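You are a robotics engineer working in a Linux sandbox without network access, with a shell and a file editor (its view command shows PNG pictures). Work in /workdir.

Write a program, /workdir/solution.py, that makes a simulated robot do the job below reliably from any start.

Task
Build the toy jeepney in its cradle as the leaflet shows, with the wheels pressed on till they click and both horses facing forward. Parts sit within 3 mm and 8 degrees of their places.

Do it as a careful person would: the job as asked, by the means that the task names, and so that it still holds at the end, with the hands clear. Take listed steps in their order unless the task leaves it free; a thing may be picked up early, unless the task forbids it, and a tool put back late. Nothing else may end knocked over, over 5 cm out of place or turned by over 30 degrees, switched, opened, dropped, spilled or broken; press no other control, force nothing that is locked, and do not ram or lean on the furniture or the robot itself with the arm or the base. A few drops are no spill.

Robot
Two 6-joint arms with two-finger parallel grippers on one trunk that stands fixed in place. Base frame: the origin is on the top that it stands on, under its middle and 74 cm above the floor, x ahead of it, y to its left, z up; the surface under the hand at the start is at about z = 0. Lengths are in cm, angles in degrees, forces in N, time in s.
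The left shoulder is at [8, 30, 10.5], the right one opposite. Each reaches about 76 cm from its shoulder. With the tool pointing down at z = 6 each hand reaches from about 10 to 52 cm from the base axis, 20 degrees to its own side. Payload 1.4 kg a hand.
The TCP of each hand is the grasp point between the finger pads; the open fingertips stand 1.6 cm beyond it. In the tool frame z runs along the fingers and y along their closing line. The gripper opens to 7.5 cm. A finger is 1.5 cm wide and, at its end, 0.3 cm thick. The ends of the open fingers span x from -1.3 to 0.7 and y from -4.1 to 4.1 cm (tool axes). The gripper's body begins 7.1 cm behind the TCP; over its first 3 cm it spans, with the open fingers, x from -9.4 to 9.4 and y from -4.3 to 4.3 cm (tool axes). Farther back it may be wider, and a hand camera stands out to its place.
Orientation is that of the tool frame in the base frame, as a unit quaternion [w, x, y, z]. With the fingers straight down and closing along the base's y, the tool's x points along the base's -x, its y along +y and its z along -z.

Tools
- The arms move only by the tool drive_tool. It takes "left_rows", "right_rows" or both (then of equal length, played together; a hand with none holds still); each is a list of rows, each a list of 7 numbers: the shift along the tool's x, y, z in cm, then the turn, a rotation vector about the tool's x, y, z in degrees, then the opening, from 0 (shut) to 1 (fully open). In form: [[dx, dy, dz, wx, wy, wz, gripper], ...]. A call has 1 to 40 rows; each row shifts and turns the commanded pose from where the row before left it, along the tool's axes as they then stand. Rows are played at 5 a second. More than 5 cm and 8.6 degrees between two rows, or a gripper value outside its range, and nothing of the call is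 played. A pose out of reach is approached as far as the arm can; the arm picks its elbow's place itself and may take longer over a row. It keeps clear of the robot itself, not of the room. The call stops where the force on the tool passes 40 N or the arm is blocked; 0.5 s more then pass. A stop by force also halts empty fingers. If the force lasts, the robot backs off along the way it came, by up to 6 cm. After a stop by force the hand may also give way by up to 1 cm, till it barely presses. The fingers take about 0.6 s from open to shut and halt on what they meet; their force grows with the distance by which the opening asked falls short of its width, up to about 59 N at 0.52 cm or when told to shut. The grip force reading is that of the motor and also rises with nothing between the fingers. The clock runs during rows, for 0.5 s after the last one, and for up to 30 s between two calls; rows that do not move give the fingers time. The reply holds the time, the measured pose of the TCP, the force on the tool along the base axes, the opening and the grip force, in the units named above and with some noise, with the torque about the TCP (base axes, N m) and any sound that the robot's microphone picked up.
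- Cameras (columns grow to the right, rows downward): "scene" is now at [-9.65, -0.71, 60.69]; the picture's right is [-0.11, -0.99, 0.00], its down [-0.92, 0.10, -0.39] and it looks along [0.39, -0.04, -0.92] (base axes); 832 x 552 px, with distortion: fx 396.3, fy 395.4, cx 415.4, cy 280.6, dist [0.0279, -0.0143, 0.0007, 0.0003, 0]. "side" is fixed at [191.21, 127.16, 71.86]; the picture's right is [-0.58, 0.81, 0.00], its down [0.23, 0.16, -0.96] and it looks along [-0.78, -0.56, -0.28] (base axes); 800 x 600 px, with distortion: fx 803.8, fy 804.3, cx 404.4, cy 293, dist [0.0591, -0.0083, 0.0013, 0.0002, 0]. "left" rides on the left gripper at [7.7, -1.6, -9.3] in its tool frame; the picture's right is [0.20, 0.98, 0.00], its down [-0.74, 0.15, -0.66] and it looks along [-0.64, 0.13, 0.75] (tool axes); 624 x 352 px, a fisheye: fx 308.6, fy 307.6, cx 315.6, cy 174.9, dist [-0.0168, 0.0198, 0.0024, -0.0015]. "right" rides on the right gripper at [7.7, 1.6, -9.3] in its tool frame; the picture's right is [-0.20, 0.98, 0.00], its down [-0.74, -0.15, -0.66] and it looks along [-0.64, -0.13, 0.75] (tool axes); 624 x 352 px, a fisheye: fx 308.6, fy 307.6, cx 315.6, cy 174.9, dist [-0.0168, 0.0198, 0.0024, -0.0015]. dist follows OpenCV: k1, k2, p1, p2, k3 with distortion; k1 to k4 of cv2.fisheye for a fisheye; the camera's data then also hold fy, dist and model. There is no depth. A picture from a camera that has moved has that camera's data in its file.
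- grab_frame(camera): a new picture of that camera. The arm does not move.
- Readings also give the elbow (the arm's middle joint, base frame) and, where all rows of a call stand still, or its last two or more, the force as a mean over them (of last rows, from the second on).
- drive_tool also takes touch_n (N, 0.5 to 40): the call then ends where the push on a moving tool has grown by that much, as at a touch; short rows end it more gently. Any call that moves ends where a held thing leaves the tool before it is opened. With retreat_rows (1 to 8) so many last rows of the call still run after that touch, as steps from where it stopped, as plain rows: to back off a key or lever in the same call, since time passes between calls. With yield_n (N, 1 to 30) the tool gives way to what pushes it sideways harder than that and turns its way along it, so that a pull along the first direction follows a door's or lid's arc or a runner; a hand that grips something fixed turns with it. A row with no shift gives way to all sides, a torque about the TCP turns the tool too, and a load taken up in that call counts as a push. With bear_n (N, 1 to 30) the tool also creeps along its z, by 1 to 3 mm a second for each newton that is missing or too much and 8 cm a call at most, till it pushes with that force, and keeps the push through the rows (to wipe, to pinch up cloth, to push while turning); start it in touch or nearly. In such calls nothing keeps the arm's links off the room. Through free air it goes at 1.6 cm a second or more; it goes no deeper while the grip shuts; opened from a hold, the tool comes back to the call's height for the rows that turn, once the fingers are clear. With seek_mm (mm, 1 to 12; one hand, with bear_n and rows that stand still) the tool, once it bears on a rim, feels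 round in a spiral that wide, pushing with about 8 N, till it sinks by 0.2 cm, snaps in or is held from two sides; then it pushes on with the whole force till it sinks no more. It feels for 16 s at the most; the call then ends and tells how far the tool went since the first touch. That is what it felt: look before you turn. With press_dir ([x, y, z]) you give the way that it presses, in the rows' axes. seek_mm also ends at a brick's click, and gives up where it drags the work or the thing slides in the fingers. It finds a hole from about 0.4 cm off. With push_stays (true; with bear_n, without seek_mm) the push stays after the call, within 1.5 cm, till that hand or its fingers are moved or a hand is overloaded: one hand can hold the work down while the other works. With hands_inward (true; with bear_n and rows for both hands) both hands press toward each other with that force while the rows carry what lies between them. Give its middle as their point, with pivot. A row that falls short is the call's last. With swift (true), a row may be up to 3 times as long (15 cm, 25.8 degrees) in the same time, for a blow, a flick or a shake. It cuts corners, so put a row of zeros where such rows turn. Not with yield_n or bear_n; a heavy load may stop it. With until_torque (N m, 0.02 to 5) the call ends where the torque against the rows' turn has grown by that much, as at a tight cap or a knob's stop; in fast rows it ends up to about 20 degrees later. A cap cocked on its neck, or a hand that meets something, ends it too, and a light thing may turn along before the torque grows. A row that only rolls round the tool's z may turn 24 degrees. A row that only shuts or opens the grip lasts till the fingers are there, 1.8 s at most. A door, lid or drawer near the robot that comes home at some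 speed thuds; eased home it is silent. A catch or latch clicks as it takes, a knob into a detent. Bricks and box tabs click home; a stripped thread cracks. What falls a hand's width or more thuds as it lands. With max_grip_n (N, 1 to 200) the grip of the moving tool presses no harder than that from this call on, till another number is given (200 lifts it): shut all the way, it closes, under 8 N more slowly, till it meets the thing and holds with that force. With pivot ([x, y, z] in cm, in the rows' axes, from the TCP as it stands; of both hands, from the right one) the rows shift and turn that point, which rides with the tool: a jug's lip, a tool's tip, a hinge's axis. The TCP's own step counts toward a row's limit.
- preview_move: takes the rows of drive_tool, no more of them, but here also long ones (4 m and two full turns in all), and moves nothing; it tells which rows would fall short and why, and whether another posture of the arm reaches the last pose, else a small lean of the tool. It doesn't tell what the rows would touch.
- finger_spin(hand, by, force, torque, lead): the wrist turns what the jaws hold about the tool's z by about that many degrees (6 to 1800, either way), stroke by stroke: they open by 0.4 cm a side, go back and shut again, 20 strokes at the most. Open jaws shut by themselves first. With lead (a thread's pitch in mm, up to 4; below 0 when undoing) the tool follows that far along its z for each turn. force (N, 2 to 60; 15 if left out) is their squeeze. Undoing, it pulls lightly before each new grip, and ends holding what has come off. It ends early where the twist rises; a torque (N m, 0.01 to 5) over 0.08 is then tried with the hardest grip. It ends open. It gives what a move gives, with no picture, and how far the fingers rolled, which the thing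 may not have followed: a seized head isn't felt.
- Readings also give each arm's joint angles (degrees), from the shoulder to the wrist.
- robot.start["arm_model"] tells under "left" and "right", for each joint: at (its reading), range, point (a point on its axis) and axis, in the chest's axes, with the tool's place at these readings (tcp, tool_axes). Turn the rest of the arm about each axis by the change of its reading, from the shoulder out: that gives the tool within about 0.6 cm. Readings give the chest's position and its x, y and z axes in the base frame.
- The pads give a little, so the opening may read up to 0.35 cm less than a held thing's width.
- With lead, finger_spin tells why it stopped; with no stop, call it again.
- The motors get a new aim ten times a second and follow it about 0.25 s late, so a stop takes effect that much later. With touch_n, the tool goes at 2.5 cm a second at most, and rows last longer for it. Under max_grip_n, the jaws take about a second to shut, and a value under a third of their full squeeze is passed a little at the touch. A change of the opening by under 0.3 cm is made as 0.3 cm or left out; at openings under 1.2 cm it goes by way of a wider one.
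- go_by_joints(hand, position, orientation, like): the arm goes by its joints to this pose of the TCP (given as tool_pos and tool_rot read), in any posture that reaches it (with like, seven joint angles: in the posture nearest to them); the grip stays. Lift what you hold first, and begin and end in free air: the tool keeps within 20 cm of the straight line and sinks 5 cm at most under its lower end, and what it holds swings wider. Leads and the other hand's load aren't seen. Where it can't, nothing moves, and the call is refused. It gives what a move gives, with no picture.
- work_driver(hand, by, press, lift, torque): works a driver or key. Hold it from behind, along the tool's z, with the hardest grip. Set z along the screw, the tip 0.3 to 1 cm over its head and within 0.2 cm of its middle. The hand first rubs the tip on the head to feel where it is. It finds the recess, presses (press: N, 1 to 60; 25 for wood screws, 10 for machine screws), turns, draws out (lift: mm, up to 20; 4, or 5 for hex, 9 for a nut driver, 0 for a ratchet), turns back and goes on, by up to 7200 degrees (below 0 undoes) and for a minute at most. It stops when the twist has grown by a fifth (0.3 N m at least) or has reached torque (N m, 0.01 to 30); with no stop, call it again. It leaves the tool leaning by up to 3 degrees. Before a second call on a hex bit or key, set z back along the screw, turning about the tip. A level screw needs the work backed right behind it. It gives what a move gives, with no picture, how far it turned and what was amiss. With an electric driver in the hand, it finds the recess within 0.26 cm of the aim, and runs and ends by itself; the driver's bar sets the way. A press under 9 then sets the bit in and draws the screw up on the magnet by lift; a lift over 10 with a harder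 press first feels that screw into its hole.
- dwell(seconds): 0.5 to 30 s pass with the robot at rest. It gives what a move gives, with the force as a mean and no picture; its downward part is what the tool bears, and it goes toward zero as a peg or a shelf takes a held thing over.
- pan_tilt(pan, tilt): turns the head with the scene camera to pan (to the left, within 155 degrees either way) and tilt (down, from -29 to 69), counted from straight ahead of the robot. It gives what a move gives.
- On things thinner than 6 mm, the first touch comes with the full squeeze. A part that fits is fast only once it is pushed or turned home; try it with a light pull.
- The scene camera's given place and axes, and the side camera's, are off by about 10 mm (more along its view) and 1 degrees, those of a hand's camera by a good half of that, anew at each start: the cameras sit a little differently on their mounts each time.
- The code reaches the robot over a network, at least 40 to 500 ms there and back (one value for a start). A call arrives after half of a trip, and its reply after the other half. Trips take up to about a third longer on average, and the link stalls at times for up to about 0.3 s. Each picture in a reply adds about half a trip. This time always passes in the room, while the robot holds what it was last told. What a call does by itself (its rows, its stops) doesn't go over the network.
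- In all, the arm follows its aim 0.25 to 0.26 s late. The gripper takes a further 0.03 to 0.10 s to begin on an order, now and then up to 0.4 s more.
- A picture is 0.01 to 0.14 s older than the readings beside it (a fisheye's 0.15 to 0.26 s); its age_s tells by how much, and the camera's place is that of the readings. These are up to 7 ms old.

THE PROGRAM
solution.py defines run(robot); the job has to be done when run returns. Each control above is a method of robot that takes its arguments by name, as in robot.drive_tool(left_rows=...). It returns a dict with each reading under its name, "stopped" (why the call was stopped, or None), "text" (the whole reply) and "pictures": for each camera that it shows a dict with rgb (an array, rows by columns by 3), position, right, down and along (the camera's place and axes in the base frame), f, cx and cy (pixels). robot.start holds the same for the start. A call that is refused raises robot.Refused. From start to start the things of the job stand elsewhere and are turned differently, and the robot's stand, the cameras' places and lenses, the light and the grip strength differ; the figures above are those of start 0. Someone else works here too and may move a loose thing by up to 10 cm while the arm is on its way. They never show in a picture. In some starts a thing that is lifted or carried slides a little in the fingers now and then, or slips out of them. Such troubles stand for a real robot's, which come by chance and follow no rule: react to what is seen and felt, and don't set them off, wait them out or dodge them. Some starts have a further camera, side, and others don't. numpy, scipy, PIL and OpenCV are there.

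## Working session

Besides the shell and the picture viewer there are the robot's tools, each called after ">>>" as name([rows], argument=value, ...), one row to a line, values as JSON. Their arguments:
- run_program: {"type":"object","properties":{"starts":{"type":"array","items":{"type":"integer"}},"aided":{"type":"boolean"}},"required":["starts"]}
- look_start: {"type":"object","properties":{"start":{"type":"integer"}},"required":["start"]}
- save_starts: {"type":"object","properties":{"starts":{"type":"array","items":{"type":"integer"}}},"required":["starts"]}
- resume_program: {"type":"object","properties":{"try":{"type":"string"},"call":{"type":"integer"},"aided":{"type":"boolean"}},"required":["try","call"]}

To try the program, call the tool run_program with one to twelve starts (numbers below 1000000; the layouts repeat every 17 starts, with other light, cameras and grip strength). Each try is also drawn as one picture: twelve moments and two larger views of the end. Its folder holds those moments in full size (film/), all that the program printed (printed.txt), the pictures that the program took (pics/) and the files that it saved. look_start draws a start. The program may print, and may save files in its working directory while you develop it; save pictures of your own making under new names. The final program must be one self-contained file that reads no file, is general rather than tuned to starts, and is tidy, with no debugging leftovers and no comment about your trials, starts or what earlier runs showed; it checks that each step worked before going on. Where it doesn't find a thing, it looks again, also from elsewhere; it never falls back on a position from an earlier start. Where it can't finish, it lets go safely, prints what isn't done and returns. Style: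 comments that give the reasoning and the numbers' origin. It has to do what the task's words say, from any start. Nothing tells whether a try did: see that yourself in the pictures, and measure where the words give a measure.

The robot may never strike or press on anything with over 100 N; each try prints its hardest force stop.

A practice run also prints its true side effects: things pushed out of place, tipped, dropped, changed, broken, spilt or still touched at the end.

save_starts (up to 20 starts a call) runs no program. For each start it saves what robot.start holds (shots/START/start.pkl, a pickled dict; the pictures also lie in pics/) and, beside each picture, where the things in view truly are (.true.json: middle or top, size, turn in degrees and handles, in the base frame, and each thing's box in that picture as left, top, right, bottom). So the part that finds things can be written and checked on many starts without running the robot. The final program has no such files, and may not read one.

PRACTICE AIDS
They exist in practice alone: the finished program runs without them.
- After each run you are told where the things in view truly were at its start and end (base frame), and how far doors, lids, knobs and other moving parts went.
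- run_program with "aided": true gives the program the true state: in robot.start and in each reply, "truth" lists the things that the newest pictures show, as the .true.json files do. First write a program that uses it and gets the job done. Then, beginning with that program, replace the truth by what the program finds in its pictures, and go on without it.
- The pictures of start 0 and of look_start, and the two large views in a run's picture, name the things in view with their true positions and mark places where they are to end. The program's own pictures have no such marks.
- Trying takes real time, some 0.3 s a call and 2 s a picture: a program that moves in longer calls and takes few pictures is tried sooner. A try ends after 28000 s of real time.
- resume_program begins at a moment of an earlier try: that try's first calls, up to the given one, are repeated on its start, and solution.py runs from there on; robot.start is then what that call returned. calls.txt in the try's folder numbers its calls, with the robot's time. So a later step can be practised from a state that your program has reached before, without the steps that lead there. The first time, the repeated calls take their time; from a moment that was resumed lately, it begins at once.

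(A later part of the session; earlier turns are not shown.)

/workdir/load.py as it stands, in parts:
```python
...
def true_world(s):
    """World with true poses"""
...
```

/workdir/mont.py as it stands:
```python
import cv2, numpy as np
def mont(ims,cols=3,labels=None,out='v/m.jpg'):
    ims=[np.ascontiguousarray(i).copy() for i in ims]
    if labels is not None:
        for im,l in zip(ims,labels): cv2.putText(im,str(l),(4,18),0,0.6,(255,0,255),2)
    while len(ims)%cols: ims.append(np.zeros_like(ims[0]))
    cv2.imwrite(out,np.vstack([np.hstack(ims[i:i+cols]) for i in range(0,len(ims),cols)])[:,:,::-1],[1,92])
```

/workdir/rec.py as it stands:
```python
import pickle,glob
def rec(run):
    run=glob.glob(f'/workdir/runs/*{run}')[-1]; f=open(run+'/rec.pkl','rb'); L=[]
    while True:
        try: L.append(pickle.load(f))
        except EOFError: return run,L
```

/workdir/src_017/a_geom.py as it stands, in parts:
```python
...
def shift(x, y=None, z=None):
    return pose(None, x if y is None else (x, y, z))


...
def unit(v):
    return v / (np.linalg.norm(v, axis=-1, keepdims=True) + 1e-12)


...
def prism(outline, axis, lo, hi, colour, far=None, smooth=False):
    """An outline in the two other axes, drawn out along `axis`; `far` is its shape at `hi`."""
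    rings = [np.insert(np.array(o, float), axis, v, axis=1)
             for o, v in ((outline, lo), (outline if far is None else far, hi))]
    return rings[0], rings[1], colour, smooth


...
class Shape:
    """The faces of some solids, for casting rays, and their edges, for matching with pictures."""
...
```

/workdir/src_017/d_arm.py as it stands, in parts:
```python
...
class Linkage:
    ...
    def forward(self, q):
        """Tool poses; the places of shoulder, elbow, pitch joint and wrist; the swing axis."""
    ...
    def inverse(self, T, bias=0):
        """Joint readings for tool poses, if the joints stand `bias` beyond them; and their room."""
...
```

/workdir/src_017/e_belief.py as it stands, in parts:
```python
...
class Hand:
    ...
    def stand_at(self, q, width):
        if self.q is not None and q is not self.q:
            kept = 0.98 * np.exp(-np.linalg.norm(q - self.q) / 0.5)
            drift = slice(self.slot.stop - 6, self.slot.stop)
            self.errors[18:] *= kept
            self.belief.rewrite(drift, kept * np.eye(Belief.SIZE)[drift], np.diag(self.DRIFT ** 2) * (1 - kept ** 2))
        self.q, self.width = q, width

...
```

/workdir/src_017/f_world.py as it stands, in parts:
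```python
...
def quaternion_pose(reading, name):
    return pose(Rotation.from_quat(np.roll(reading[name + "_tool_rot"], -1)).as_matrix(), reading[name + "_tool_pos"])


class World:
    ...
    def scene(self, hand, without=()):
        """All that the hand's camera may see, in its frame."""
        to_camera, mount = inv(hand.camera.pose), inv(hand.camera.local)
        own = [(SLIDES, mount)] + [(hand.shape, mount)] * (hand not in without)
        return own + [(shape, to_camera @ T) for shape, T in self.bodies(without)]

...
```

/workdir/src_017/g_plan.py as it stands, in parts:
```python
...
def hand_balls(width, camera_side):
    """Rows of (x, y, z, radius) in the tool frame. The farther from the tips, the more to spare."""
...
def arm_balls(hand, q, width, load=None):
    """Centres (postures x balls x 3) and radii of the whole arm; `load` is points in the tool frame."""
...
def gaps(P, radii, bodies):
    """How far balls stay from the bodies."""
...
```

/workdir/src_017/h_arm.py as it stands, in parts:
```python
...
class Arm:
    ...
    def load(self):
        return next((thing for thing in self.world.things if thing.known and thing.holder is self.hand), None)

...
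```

```bash
cd /workdir; cat > t106.py <<'E'
from load import *
for s in range(17):
    W=true_world(s); st=pickle.load(open(f'shots/{s}/start.pkl','rb')); out=[]
    for h,H in W.hands.items():
        q0=H.links.inverse(quaternion_pose(st,h))[0][0]; H.stand_at(q0,7.5); q=np.linspace(q0,np.r_[q0[0],FOLDED,q0[5]],30)
        c,r=arm_balls(H,q,7.5); g=[(min(gaps(x,r,[(t.shape,t.pose)]).min() for x in c),gaps(c[0],r,[(t.shape,t.pose)]).min(),t.kind) for t in W.things]
        out.append(f'{h} {np.round(st[h+"_tool_pos"])} {np.round(q0/DEG)} min %.1f start %.1f %s'%min(g))
    print(s,' | '.join(out))
E
python t106.py;  python - <<'E'
from rec import rec
run,L=rec('018_start134')
for n in range(4): print(n,L[n][2]['left_tool_pos'],L[n][2]['right_tool_pos'],L[n][2]['left_ft_force'],[(t['centre'],t['yaw']) for t in L[n][2]['truth'] if 'leaflet' in t['name']])
E
```

```text
0 left [40. 30. 12.] [-0. 25. 74. 80. -0. -0.] min 4.0 start 4.0 bench | right [ 31. -30.  18.] [  0. -21. 111.  62.   0.   0.] min 1.1 start 1.1 leaflet
1 left [40. 30. 11.] [-0. 24. 78. 78. -0. -1.] min 4.0 start 4.0 bench | right [ 40. -30.  13.] [ 0. 25. 73. 82.  0.  1.] min 4.0 start 4.0 bench
2 left [40. 30. 13.] [-0. 25. 73. 82. -0. -1.] min 4.0 start 4.0 bench | right [ 31. -30.  13.] [ 0.  4. 99. 77.  0.  1.] min 0.8 start 0.8 leaflet
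3 left [40. 30. 12.] [-0. 25. 75. 80. -0. -0.] min 4.0 start 4.0 bench | right [ 31. -30.  13.] [ 0.  4. 99. 77.  0.  0.] min 3.7 start 3.7 leaflet
4 left [17. 54. 13.] [ 57.   2. 101.  77.   1.  56.] min 4.0 start 4.0 bench | right [ 31. -30.  13.] [ 0.  4. 99. 77.  0.  1.] min 4.0 start 4.0 bench
5 left [16. 54. 13.] [ 59.   1. 102.  77.   0.  59.] min 4.0 start 4.0 bench | right [ 39. -22.  13.] [12. 25. 73. 82.  0. 12.] min -0.2 start -0.2 leaflet
6 left [40. 30. 12.] [-0. 25. 75. 80. -0. -1.] min 3.7 start 3.7 panel | right [ 31. -30.  18.] [  0. -21. 111.  62.   0.   0.] min 2.9 start 2.9 leaflet
7 left [19. 63. 11.] [62. 21. 82. 77.  0. 62.] min 4.0 start 4.0 bench | right [ 40. -30.  13.] [ 0. 25. 73. 82.  0.  1.] min 4.0 start 4.0 bench
8 left [40. 30. 13.] [-0. 25. 72. 83. -0. -1.] min 4.0 start 4.0 bench | right [ 31. -30.  13.] [ 0.  4. 99. 77.  0.  1.] min 3.7 start 3.7 leaflet
9 left [16. 54. 13.] [ 58.   1. 102.  77.   1.  58.] min 4.0 start 4.0 bench | right [ 31. -30.  13.] [ 0.  4. 99. 77.  0.  1.] min 4.0 start 4.0 bench
10 left [ 9. 64. 13.] [78. 17. 84. 79.  0. 78.] min 4.0 start 4.0 bench | right [ 40. -30.  13.] [ 0. 25. 73. 82.  0.  1.] min 4.0 start 4.0 bench
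11 left [18. 53. 13.] [ 54.   2. 101.  77.   0.  54.] min 4.0 start 4.0 bench | right [ 31. -30.  13.] [ 0.  4. 99. 77.  0.  0.] min 4.0 start 4.0 bench
12 left [40. 30. 13.] [-0. 25. 73. 82. -0. -1.] min 3.9 start 3.9 leaflet | right [ 40. -30.  13.] [ 0. 25. 73. 82.  0.  1.] min 4.0 start 4.0 bench
13 left [16. 54. 13.] [ 59.   1. 102.  77.   1.  59.] min 4.0 start 4.0 bench | right [ 31. -30.  13.] [ 0.  4. 99. 77.  0.  1.] min 4.0 start 4.0 bench
14 left [40. 30. 13.] [-0. 25. 73. 82. -0. -0.] min 4.0 start 4.0 bench | right [ 24. -46.  13.] [-36.   1. 103.  76.   0. -36.] min 4.0 start 4.0 bench
15 left [16. 54. 14.] [ 59.   1. 101.  78.   0.  59.] min 4.0 start 4.0 bench | right [ 39. -22.  13.] [12. 25. 73. 82.  0. 12.] min -1.9 start -1.9 leaflet
16 left [40. 30. 13.] [-0. 25. 73. 82. -0. -1.] min 4.0 start 4.0 bench | right [ 31. -30.  13.] [ 0.  4. 99. 77.  0.  1.] min 2.4 start 2.4 leaflet
0 [15.84, 53.95, 13.51] [38.88, -21.92, 13.12] [0.4, 1.7, -0.1] [([55.3, 0.7, 13.3], -140.0)]
1 [15.84, 53.96, 13.51] [28.01, -24.2, 27.49] [0.1, -0.1, -0.5] []
2 [15.36, 53.01, 28.73] [28.01, -24.2, 27.49] [2.0, 0.6, 1.4] [([54.8, 1.1, 13.3], -142.0)]
3 [4.64, 57.92, 32.16] [28.01, -24.2, 27.48] [-0.2, -1.7, -2.3] [([54.8, 1.1, 13.3], -142.0)]
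```

```bash
cd /workdir; ls shots/15/pics; python - <<'E'
import cv2,glob,numpy as np
ims=[]
for s in (15,5):
    a=cv2.imread(glob.glob(f'shots/{s}/pics/*scene.png')[0])[0:352,208:832]; b=cv2.imread(glob.glob(f'shots/{s}/pics/*right.png')[0]); ims.append(np.hstack([a,b]))
cv2.imwrite('v/m.jpg',np.vstack(ims))
E
```

```text
000_left.json
000_left.png
000_left.true.json
000_right.json
000_right.png
000_right.true.json
000_scene.json
000_scene.png
000_scene.true.json
000_side.json
000_side.png
000_side.true.json
```

View /workdir/v/m.jpg

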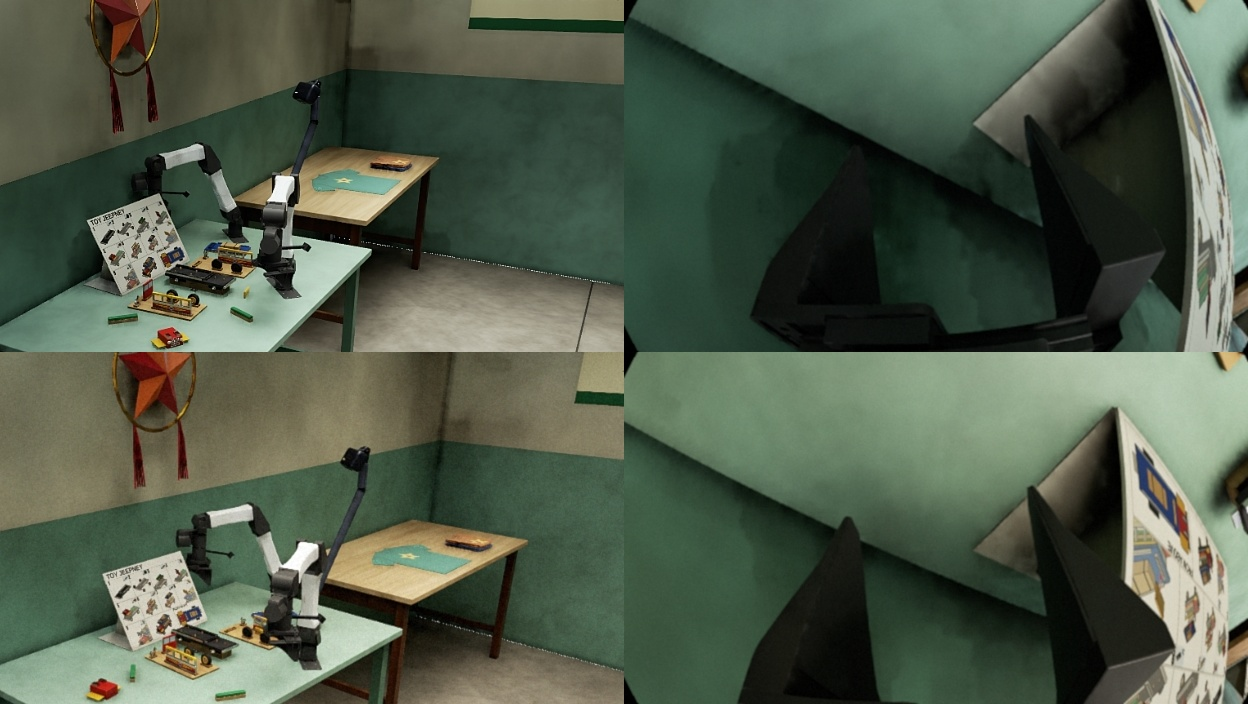

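```bash
cd /workdir; cat > t106.py <<'E'
from load import *
sheet=Shape([prism([(-9.65,0),(-9.35,0),(5.6,26.5),(5.3,26.5)],1,-21,21,PAPER)])
for s in (0,2,3,5,6,8,12,15,16):
    W=true_world(s); st=pickle.load(open(f'shots/{s}/start.pkl','rb')); out=[]; lf=[t for t in W.things if t.kind=='leaflet'][0]
    for h,H in list(W.hands.items())[1:]:
        q0=H.links.inverse(quaternion_pose(st,h))[0][0]; H.stand_at(q0,7.5); F=np.r_[q0[0],FOLDED,q0[5]]; T=H.links.forward(q0)[0][0]
        def path(*qs): return np.vstack([np.linspace(a,b,20) for a,b in zip(qs,qs[1:])])
        up=lambda z,x=0: H.links.inverse(shift(x*unit((T[:3,3]-H.links.foot)*(1,1,0))+z*UP)@T)[0][0]
        for name,q,w in (('start',q0[None],7.5),('fold',path(q0,F),7.5),('shut',path(q0,F),1.2),('up',path(q0,up(5),up(10),F),7.5),('up shut',path(q0,up(5),up(10),F),1.2),('in',path(q0,up(2,-5),up(4,-10),F),1.2)):
            c,r=arm_balls(H,q,w); g=np.array([gaps(x,r,[(sheet,lf.pose)]) for x in c]); k=np.unravel_index(g.argmin(),g.shape); out.append(f'{name} {g.min():.1f}@{k[0]},{k[1]}')
    print(s,' | '.join(out))
print(hand_balls(7.5,1)[[60,64,66,68,70,76,80,84,86]])
E
python t106.py
```

```text
0 start 1.1@0,0 | fold 1.1@0,0 | shut 3.0@0,0 | up 1.1@0,0 | up shut 3.0@0,0 | in 3.0@0,0
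2 start 0.8@0,99 | fold 0.8@0,99 | shut 0.8@0,99 | up 0.8@0,99 | up shut 0.8@0,99 | in 0.8@0,99
3 start 3.7@0,99 | fold 3.7@0,99 | shut 3.7@0,99 | up 3.7@0,99 | up shut 3.7@0,99 | in 3.7@0,99
5 start -0.2@0,69 | fold -0.2@0,69 | shut 0.4@0,99 | up -0.4@9,69 | up shut 0.4@0,99 | in 0.4@0,99
6 start 2.9@0,67 | fold 2.9@0,67 | shut 2.4@0,58 | up 2.9@0,67 | up shut 2.4@0,58 | in 2.4@0,58
8 start 3.7@0,99 | fold 3.7@0,99 | shut 3.7@0,99 | up 3.7@0,99 | up shut 3.7@0,99 | in 3.7@0,99
12 start 4.0@0,0 | fold 4.0@0,0 | shut 4.0@0,0 | up 4.0@0,0 | up shut 4.0@0,0 | in 4.0@0,0
15 start 0.7@0,77 | fold -1.1@4,73 | shut 0.7@4,73 | up -1.5@23,77 | up shut 0.1@24,77 | in 1.2@19,84
16 start 2.4@0,99 | fold 2.4@0,99 | shut 2.4@0,99 | up 2.4@0,99 | up shut 2.4@0,99 | in 2.4@0,99
[[-2.74 -4.96 -5.4   1.3 ]
 [-2.74  4.96 -5.4   1.3 ]
 [-8.6  -5.15 -7.2   1.7 ]
 [-8.6   1.72 -7.2   1.7 ]
 [-5.9  -5.15 -7.2   1.7 ]
 [-3.2   1.72 -7.2   1.7 ]
 [-0.5   1.72 -7.2   1.7 ]
 [-8.1   3.1  -8.6   1.8 ]
 [-0.5   0.   -8.6   1.8 ]]
```

```bash
cd /workdir; sed -n '20,24p' runs/018_start134/calls.txt | cut -c1-700; ls runs/018_start134/pics | head -6; ls runs/018_start134/pics | wc -l; cat runs/018_start134/pics/$(ls runs/018_start134/pics | grep json | sed -n 9p) | cut -c1-600; cat fake.py | wc
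```

```text
20 43.1 s drive_tool
21 43.4 s grab_frame
22 53.5 s drive_tool
23 53.8 s grab_frame
24 60.4 s drive_tool
000_left.json
000_left.png
000_right.json
000_right.png
000_scene.json
000_scene.png
320
{"position": [28.14, 39.41, 40.4], "right": [0.819, -0.0231, 0.5733], "down": [-0.3592, -0.7996, 0.4811], "along": [0.4473, -0.6, -0.6632], "f": 308.6, "cx": 315.6, "cy": 174.9, "fy": 307.6, "dist": [-0.0168, 0.0198, 0.0024, -0.0015], "model": "fisheye", "age_s": 0.206}
    131     670   10551
```

```bash
cd /workdir && wc -l src/*.py && ls
```

```text
   178 src/a_geom.py
   141 src/b_kit.py
   296 src/c_vision.py
    75 src/d_arm.py
   184 src/e_belief.py
   211 src/f_world.py
   153 src/g_plan.py
   178 src/h_arm.py
   128 src/i_grips.py
   266 src/j_planner.py
   240 src/k_scout.py
   134 src/m_seat.py
   445 src/n_builder.py
  2629 total
__pycache__
build.py
cal1.pkl
cal1.py
cal2.py
cal3.pkl
cal3.py
crop.py
dev.py
devrun.py
ds.py
dumps.py
e1.py
e2.py
e3.py
e4.py
ed.py
endpose.py
ev.sh
fake.py
far.py
fr.pkl
fr2.pkl
gen1.py
gen2.py
hops.py
ins.py
kerr.py
kin.py
lay.py
leaf.py
load.py
looks.py
mj.py
mkds.py
mksv.py
mont.py
o1.txt
o2.txt
ov.py
par.pkl
path1.pkl
path2.pkl
pecks.py
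pics
plot.py
pm.py
rec.py
rect.py
replay.py
runs
seg.sh
shots
sol_main.py
solution.py
src
src_011
src_012
src_013
src_014
src_015
src_016
src_017
start0
sv
t1.py
t10.py
t100.py
t101.py
t102.py
t103.py
t104.py
t105.py
t106.py
t11.py
t12.py
t13.py
t14.py
t15.py
t16.py
t2.py
t20.py
t21.py
t22.py
t23.py
t24.py
t25.py
t26.py
t27.py
t3.py
t30.py
t31.py
t32.py
t33.py
t34.py
t35.py
t36.py
t37.py
t38.py
t39.py
t4.py
t40.py
t41.py
t42.py
t43.py
t44.py
t45.py
t46.py
t47.py
t48.py
t49.py
t5.py
t50.py
t51.py
t52.py
t53.py
t54.py
t55.py
t56.py
t57.py
t58.py
t59.py
t6.py
t60.py
t61.py
t62.py
t63.py
t64.py
t65.py
t66.py
t67.py
t68.py
t69.py
t7.py
t70.py
t8.py
t9.py
texts.py
tr.py
v
vis0.py
wb.pkl
wheels.pkl
zm.py
```

```bash
cd /workdir && cat src/k_scout.py
```

```text
# ----------------------------------------------------------------------------------------------
# Looking for things.
# ----------------------------------------------------------------------------------------------
FOLDED = np.array([-20, 88, 79, 0]) * DEG       # shoulder to swing, with the hand high and near its foot
IN_SLOT = spread((0.08, 0.08, 0.02), (1, 1, 2))


class Scout:
    """The arms, all the things, and the ways of finding out where these are."""

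    def __init__(self, robot):
        self.world = World(robot.start)
        self.arms = {hand: Arm(robot, self.world, hand) for hand in self.world.hands.values()}
        self.left, self.right = self.arms.values()
        self.chassis = self.world.add("chassis")
        self.boards = {side: self.world.add(name + " board") for side, name in ((1, "left"), (-1, "right"))}
        self.leaflet = self.world.add("leaflet")
        self.missing = {self.leaflet}       # not worth another search until they are needed
        self.loose = [self.world.add(kind) for kind in ("roof", "bonnet", "bench", "bench", "sign")]
        self.roof, self.bonnet, *self.benches, self.sign = self.loose
        # The sign's slot in the right board is empty.
        self.stock = {side: [] for side in SIDES}
        for side, board in self.boards.items():
            for kind, T, _ in board_slots(side)[:5 if side > 0 else 4]:
                self.stock[side].append(self.world.add(kind))
                self.stock[side][-1].put(board, T, IN_SLOT)

    def survey(self):
        """The left camera sweeps the table from high up, and all things are sought in its pictures.
        The fingers show in them too, open and nearly shut, which tells how the camera sits."""
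        world, shots = self.world, []
        for arm in (self.right, self.left):
            with contextlib.suppress(Setback):
                arm.travel(np.r_[arm.q[0], FOLDED, arm.q[5]])
        for slew in (78, 56, 34, 12, -10, -32, -54, -72):
            with contextlib.suppress(Setback):
                self.left.travel(np.array([slew, -18, 84, 80, 10, 95]) * DEG, OPEN if slew > 20 else 1.2)
            shots.append(self.left.shoot())
        for k in (2, 3, 1, 4):
            world.track(shots[k], self.left.hand)
        things = (self.chassis, *self.boards.values(), self.leaflet, *self.loose)
        sure = {thing: self.find_in(shots, thing) > 0.5 for thing in things}
        sure[self.sign] &= any(world.read_sign(shot, self.sign) for shot in shots if self.sign.known)
        for arm in self.arms.values():
            arm.to_present()
            arm.hand.parking = self.parking(arm)
        for thing in things:
            if not sure[thing] and thing not in self.missing:
                with contextlib.suppress(Setback):
                    self.search(thing, () if thing.known else shots)
        if self.chassis.known and not self.leaflet.known:
            with contextlib.suppress(Setback):
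                self.find_in([self.view(apply(self.chassis.pose, (15, 0, 10)))], self.leaflet)

    def parking(self, arm):
        """A folded posture, to which the arm can swing freely, that points away from all the work.
        If there is room, the upper arm stands upright, lest its elbow be in the other arm's way."""
        q = np.array([np.r_[slew, FOLDED, 0] for slew in np.arange(-135, 136, 15) * DEG])
        work = np.array([thing.pose[:3, 3] for thing in self.world.things if thing.known] +
                        [other.links.foot for other in self.arms if other is not arm.hand])
        away = cKDTree(work).query(arm.hand.links.forward(q)[0][:, :3, 3] * (1, 1, 0))[0]
        space = Space(self.world, arm.hand, OPEN)
        clear, now = space.clearance(q), np.abs(q[:, 0] - arm.q[0]).argmin()
        tightest = np.array([clear[min(k, now):max(k, now) + 1].min() for k in range(len(q))])
        folded = q[np.argmax(np.minimum(away, 35) + 10 * tightest - np.abs(q[:, 0]))]
        upright = folded + np.array([0, 22, -14, 0, 0, 0]) * DEG
        return upright if space.clearance(upright)[0] > 3.5 else folded

    def use(self, hand):
        """Gives the arm of that hand, with the other one out of its way."""
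        for other in self.arms.values():
            if other.hand is not hand and np.abs(other.q - other.hand.parking).max() > 0.1:
                other.travel(other.hand.parking)
        return self.arms[hand]

    def find_in(self, shots, thing, near=None):
        """Seeks a thing afresh in these pictures, anywhere or near a place. Gives the score."""
        side = next((side for side, board in self.boards.items() if board is thing), 0)

        def where(place):
            if self.chassis.known:      # the boards flank it, and the leaflet stands behind it
                x, y, _ = apply(inv(self.chassis.pose), [*place, 0])
                if side * y < 0 or (thing is self.leaflet and np.hypot(x - 30, y) > 25):
                    return False
            return near is None or np.linalg.norm(place - near[:2]) < 16
        # A board is sought together with its wheels and panel, which tell its ends apart.
        carried = [solid for part in self.world.things if part.holder is thing and part.kind in ("wheel", "panel")
                   for solid in moved(part.shape.solids, part.local)]
        # The bonnet is too squat to be knocked over: it tumbles only by a fall.
        turns = TUMBLED.get(thing.kind, ()) if thing.handled or thing is not self.bonnet else ()
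        rests = [resting(thing.kind, turn) for turn in [(0, 0, 0), *turns]]
        score = self.world.find(thing, shots, rests, Shape(thing.shape.solids + carried), where)
        if score and thing is self.leaflet and self.chassis.known and (inv(self.chassis.pose) @ thing.pose)[0, 0] < 0.9:
            thing.local, score = None, 0        # it has to face the jeepney
        if score and thing in self.loose and self.may_lean(thing):
            thing.loosen(spread((0.3, 0.3, 0.5), (8, 8, 2)))
        if score:
            self.world.track_in(shots, thing)
        for arm in self.arms.values():
            arm.to_present()
        return score

    def may_lean(self, thing):
        """A thing that seems to touch another may lie on it."""
        skin = apply(thing.pose, thing.shape.skin)
        return gaps(skin, np.zeros(len(skin)), self.world.bodies([thing])).min() < 0.5

    def vantage(self, place, without=(), eyes=(), facing=None):
        """An arm and a posture with a clear view of the place, from elsewhere than these `eyes`,
        and if possible of a face with the normal `facing`."""
        options, bodies = [], self.world.bodies(without)
        aim = np.array([0, -np.sin(12 * DEG), np.cos(12 * DEG)])      # the fingers fill the lower half
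        for hand, arm in self.arms.items():
            slew = np.arctan2(*(place - hand.links.foot)[1::-1])
            q = np.array([(slew, 0, np.pi / 2, (90 - lean) * DEG, 0, roll * DEG)
                          for lean in (-25, -5, 15, 35, 55) for roll in (-100, -60, -25, 0, 25, 60, 100)])
            cameras = np.tile(hand.links.forward(q)[0] @ hand.camera.local, (4, 1, 1))
            distance, sight = np.repeat([20, 25, 32, 42], len(q)), cameras[:, :3, :3] @ aim
            cameras[:, :3, 3] = place - distance[:, None] * sight
            q, room = hand.postures(cameras @ inv(hand.camera.local))
            clear = Space(self.world, hand, OPEN, other_parked=True).clearance(q)
            hidden = cast([(shape, shift(-place) @ T) for shape, T in bodies], -sight)[0] < distance
            cost = distance / 8 + 5 * (1 + sight[:, 2]) + 0.4 * np.abs(q - arm.q).sum(1) + 20 * hidden
            cost += sum(6 * ramp(sight @ unit(place - eye), 0.8, 1) for eye in eyes)
            cost += 2 * (arm is self.right) + 10 * (arm.load is not None)
            cost += 0 if facing is None else 10 * ramp(np.abs(sight @ facing), 0.65, 0.3)
            options += [(cost[k], len(options) + k, arm, q[k]) for k in np.flatnonzero((room > 0.05) & (clear > 2.5))]
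        if not options:
            raise Setback("no view of the place")
        return min(options, key=lambda option: option[0])[2:]

    def view(self, place, without=(), eyes=(), facing=None):
        arm, q = self.vantage(place, without, eyes, facing)
        self.use(arm.hand).travel(q, None if arm.load else OPEN)
        return arm.shoot()

    def study(self, shot, *things):
        """Follows the things and what holds them; tells for each whether it is where it should be.
        The fingers and the jeepney so far serve as landmarks, the clearest first, as a scrap of an edge
        may be taken for its neighbour. Loose things close by are checked too: they may have been moved."""
        world, found = self.world, {}
        if shot.width > 0.3:        # shut fingers hide each other's edges
            world.track(shot, shot.hand)
        asked = [link for thing in things for link in thing.chain if link.known]
        distance = {thing: np.linalg.norm(thing.pose[:3, 3] - shot.hand.camera.pose[:3, 3])
                    for thing in world.things if thing.known and thing not in asked}
        marks = [thing for thing in distance if self.chassis in thing.chain[:-1] and thing.kind != "horse" and distance[thing] < 28]
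        for thing in sorted(marks + [self.chassis] * self.chassis.known, key=lambda thing: -world.clearness(shot, thing)):
            found[thing] = world.follow(shot, thing) if thing is self.chassis else world.track(shot, thing)
        for thing in asked:
            if thing not in found:
                found[thing] = world.follow(shot, thing)
        for thing in distance:
            if thing.holder is None and thing not in (self.leaflet, self.chassis) and distance[thing] < 35:
                thing.lost = world.follow(shot, thing) is False and distance[thing] < 28
        trace("look", self, shot, things, found)
        return found

    def look(self, arm, *things):
        return self.study(arm.shoot(), *things)

    def shown(self, shot, places):
        """Which of the places a picture shows, from near enough to find a small part there."""
        shot.hand.stand_at(shot.q, shot.width)
        seen, scene = apply(inv(shot.hand.camera.pose), places), self.world.scene(shot.hand)
        self.arms[shot.hand].to_present()
        distance = np.linalg.norm(seen, axis=1)
        return shot.view.shows(shot.view.project(seen), 25) & (distance < 55) & (cast(scene, unit(seen))[0] > distance - 2)

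    def keep_above(self, thing):
        """A lost thing may be anywhere within 10 cm. The arms rise above all that room; it is given."""
        top = 7.5 if thing in self.boards.values() else 4.5
        fence = [(Shape([rod((0, 0), thing.shape.radius + 10, 2, 0, top, ANY)]), shift(thing.pose[:3, 3] * (1, 1, 0)))]
        for hand, arm in self.arms.items():
            space = Space(self.world, hand, OPEN)
            q = np.array([arm.q, *space.exits(arm.q)])
            centres, radii = arm_balls(hand, q, OPEN)
            free = np.array([gaps(balls, radii, fence).min() > 1 for balls in centres])
            if not free[0] and (free & (space.clearance(q) > 1)).any():
                arm.travel(q[np.argmax(free & (space.clearance(q) > 1))])
        return fence

    def search(self, thing, shots=()):
        """Seeks a thing that is lost, or not sure; `shots` have been searched for it in vain."""
        thing.lost = True
        with self.world.fence(self.keep_above(thing) if thing.placed else []):
            if not any(self.spotted(shot, thing) for shot in self.sweep(thing, shots)):
                self.missing.add(thing)

    def sweep(self, thing, shots):
        """Pictures of where the thing was, from two sides, then of what none has shown, nearest first."""
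        grid = np.array([(x, y, 1.5) for x in range(-25, 71, 6) for y in range(-45, 96, 6)])
        places = grid[self.world.on_table(grid, -12)]
        start = apply(thing.pose, thing.shape.centre) if thing.placed else places.mean(0)
        places = places[np.argsort(np.linalg.norm(places - start, axis=1))]
        unseen, eyes = np.ones(len(places), bool), []
        for shot in shots:
            unseen &= ~self.shown(shot, places)
        for k in range(16):
            place = start if k < 2 and thing.placed else places[unseen.argmax()]
            unseen &= np.linalg.norm(places - place, axis=1) > 1
            try:
                shot = self.view(place, eyes=eyes[-1:])
            except Setback:
                continue
            eyes.append(shot.hand.camera.pose[:3, 3])
            unseen &= ~self.shown(shot, places)
            unseen |= not unseen.any()
            yield shot

    def spotted(self, shot, thing):
        """Whether the picture shows a lost thing: in its slot after all, or else somewhere else."""
        self.study(shot, *thing.chain[-2:-1])
        if thing.holder is not None:
            thing.lost = False
            if thing.known and self.world.follow(shot, thing):
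                return True
        return bool(self.find_in([shot], thing)) and self.confirm(thing, shot)

    def confirm(self, thing, shot):
        """A find counts if it was seen well and whole, or else if a look from elsewhere bears it out.
        A sign has to be read: other yellow things look like it, and it may be upside down."""
        middle, eyes, is_sign = apply(thing.pose, thing.shape.centre), [shot.hand.camera.pose[:3, 3]], thing is self.sign
        corners = apply(inv(shot.hand.camera.pose) @ thing.pose, thing.shape.skin)
        whole = shot.view.shows(shot.view.project(corners), 10).all() and np.linalg.norm(middle - eyes[0]) < 30
        well_seen = whole and self.world.match(shot, thing).score > 0.62
        if well_seen and not self.may_lean(thing) and (not is_sign or self.world.read_sign(shot, thing)):
            return True
        second = self.view(middle, [thing], eyes, thing.pose[:3, 0] if is_sign else None)
        enough = 0.45 if thing in self.boards.values() else 0.7     # a board's edges are faint
        as_expected = self.study(second, thing)[thing] and self.world.match(second, thing).score > enough
        if as_expected or self.find_in([second], thing, middle):
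            well_seen &= bool(self.world.track(shot, thing))
            if is_sign and not any(self.world.read_sign(picture, thing) for picture in (second, shot)):
                thing.lost = not (well_seen and thing.pose[2, 2] > 0.8)
        for arm in self.arms.values():
            arm.to_present()
        return thing.known
```

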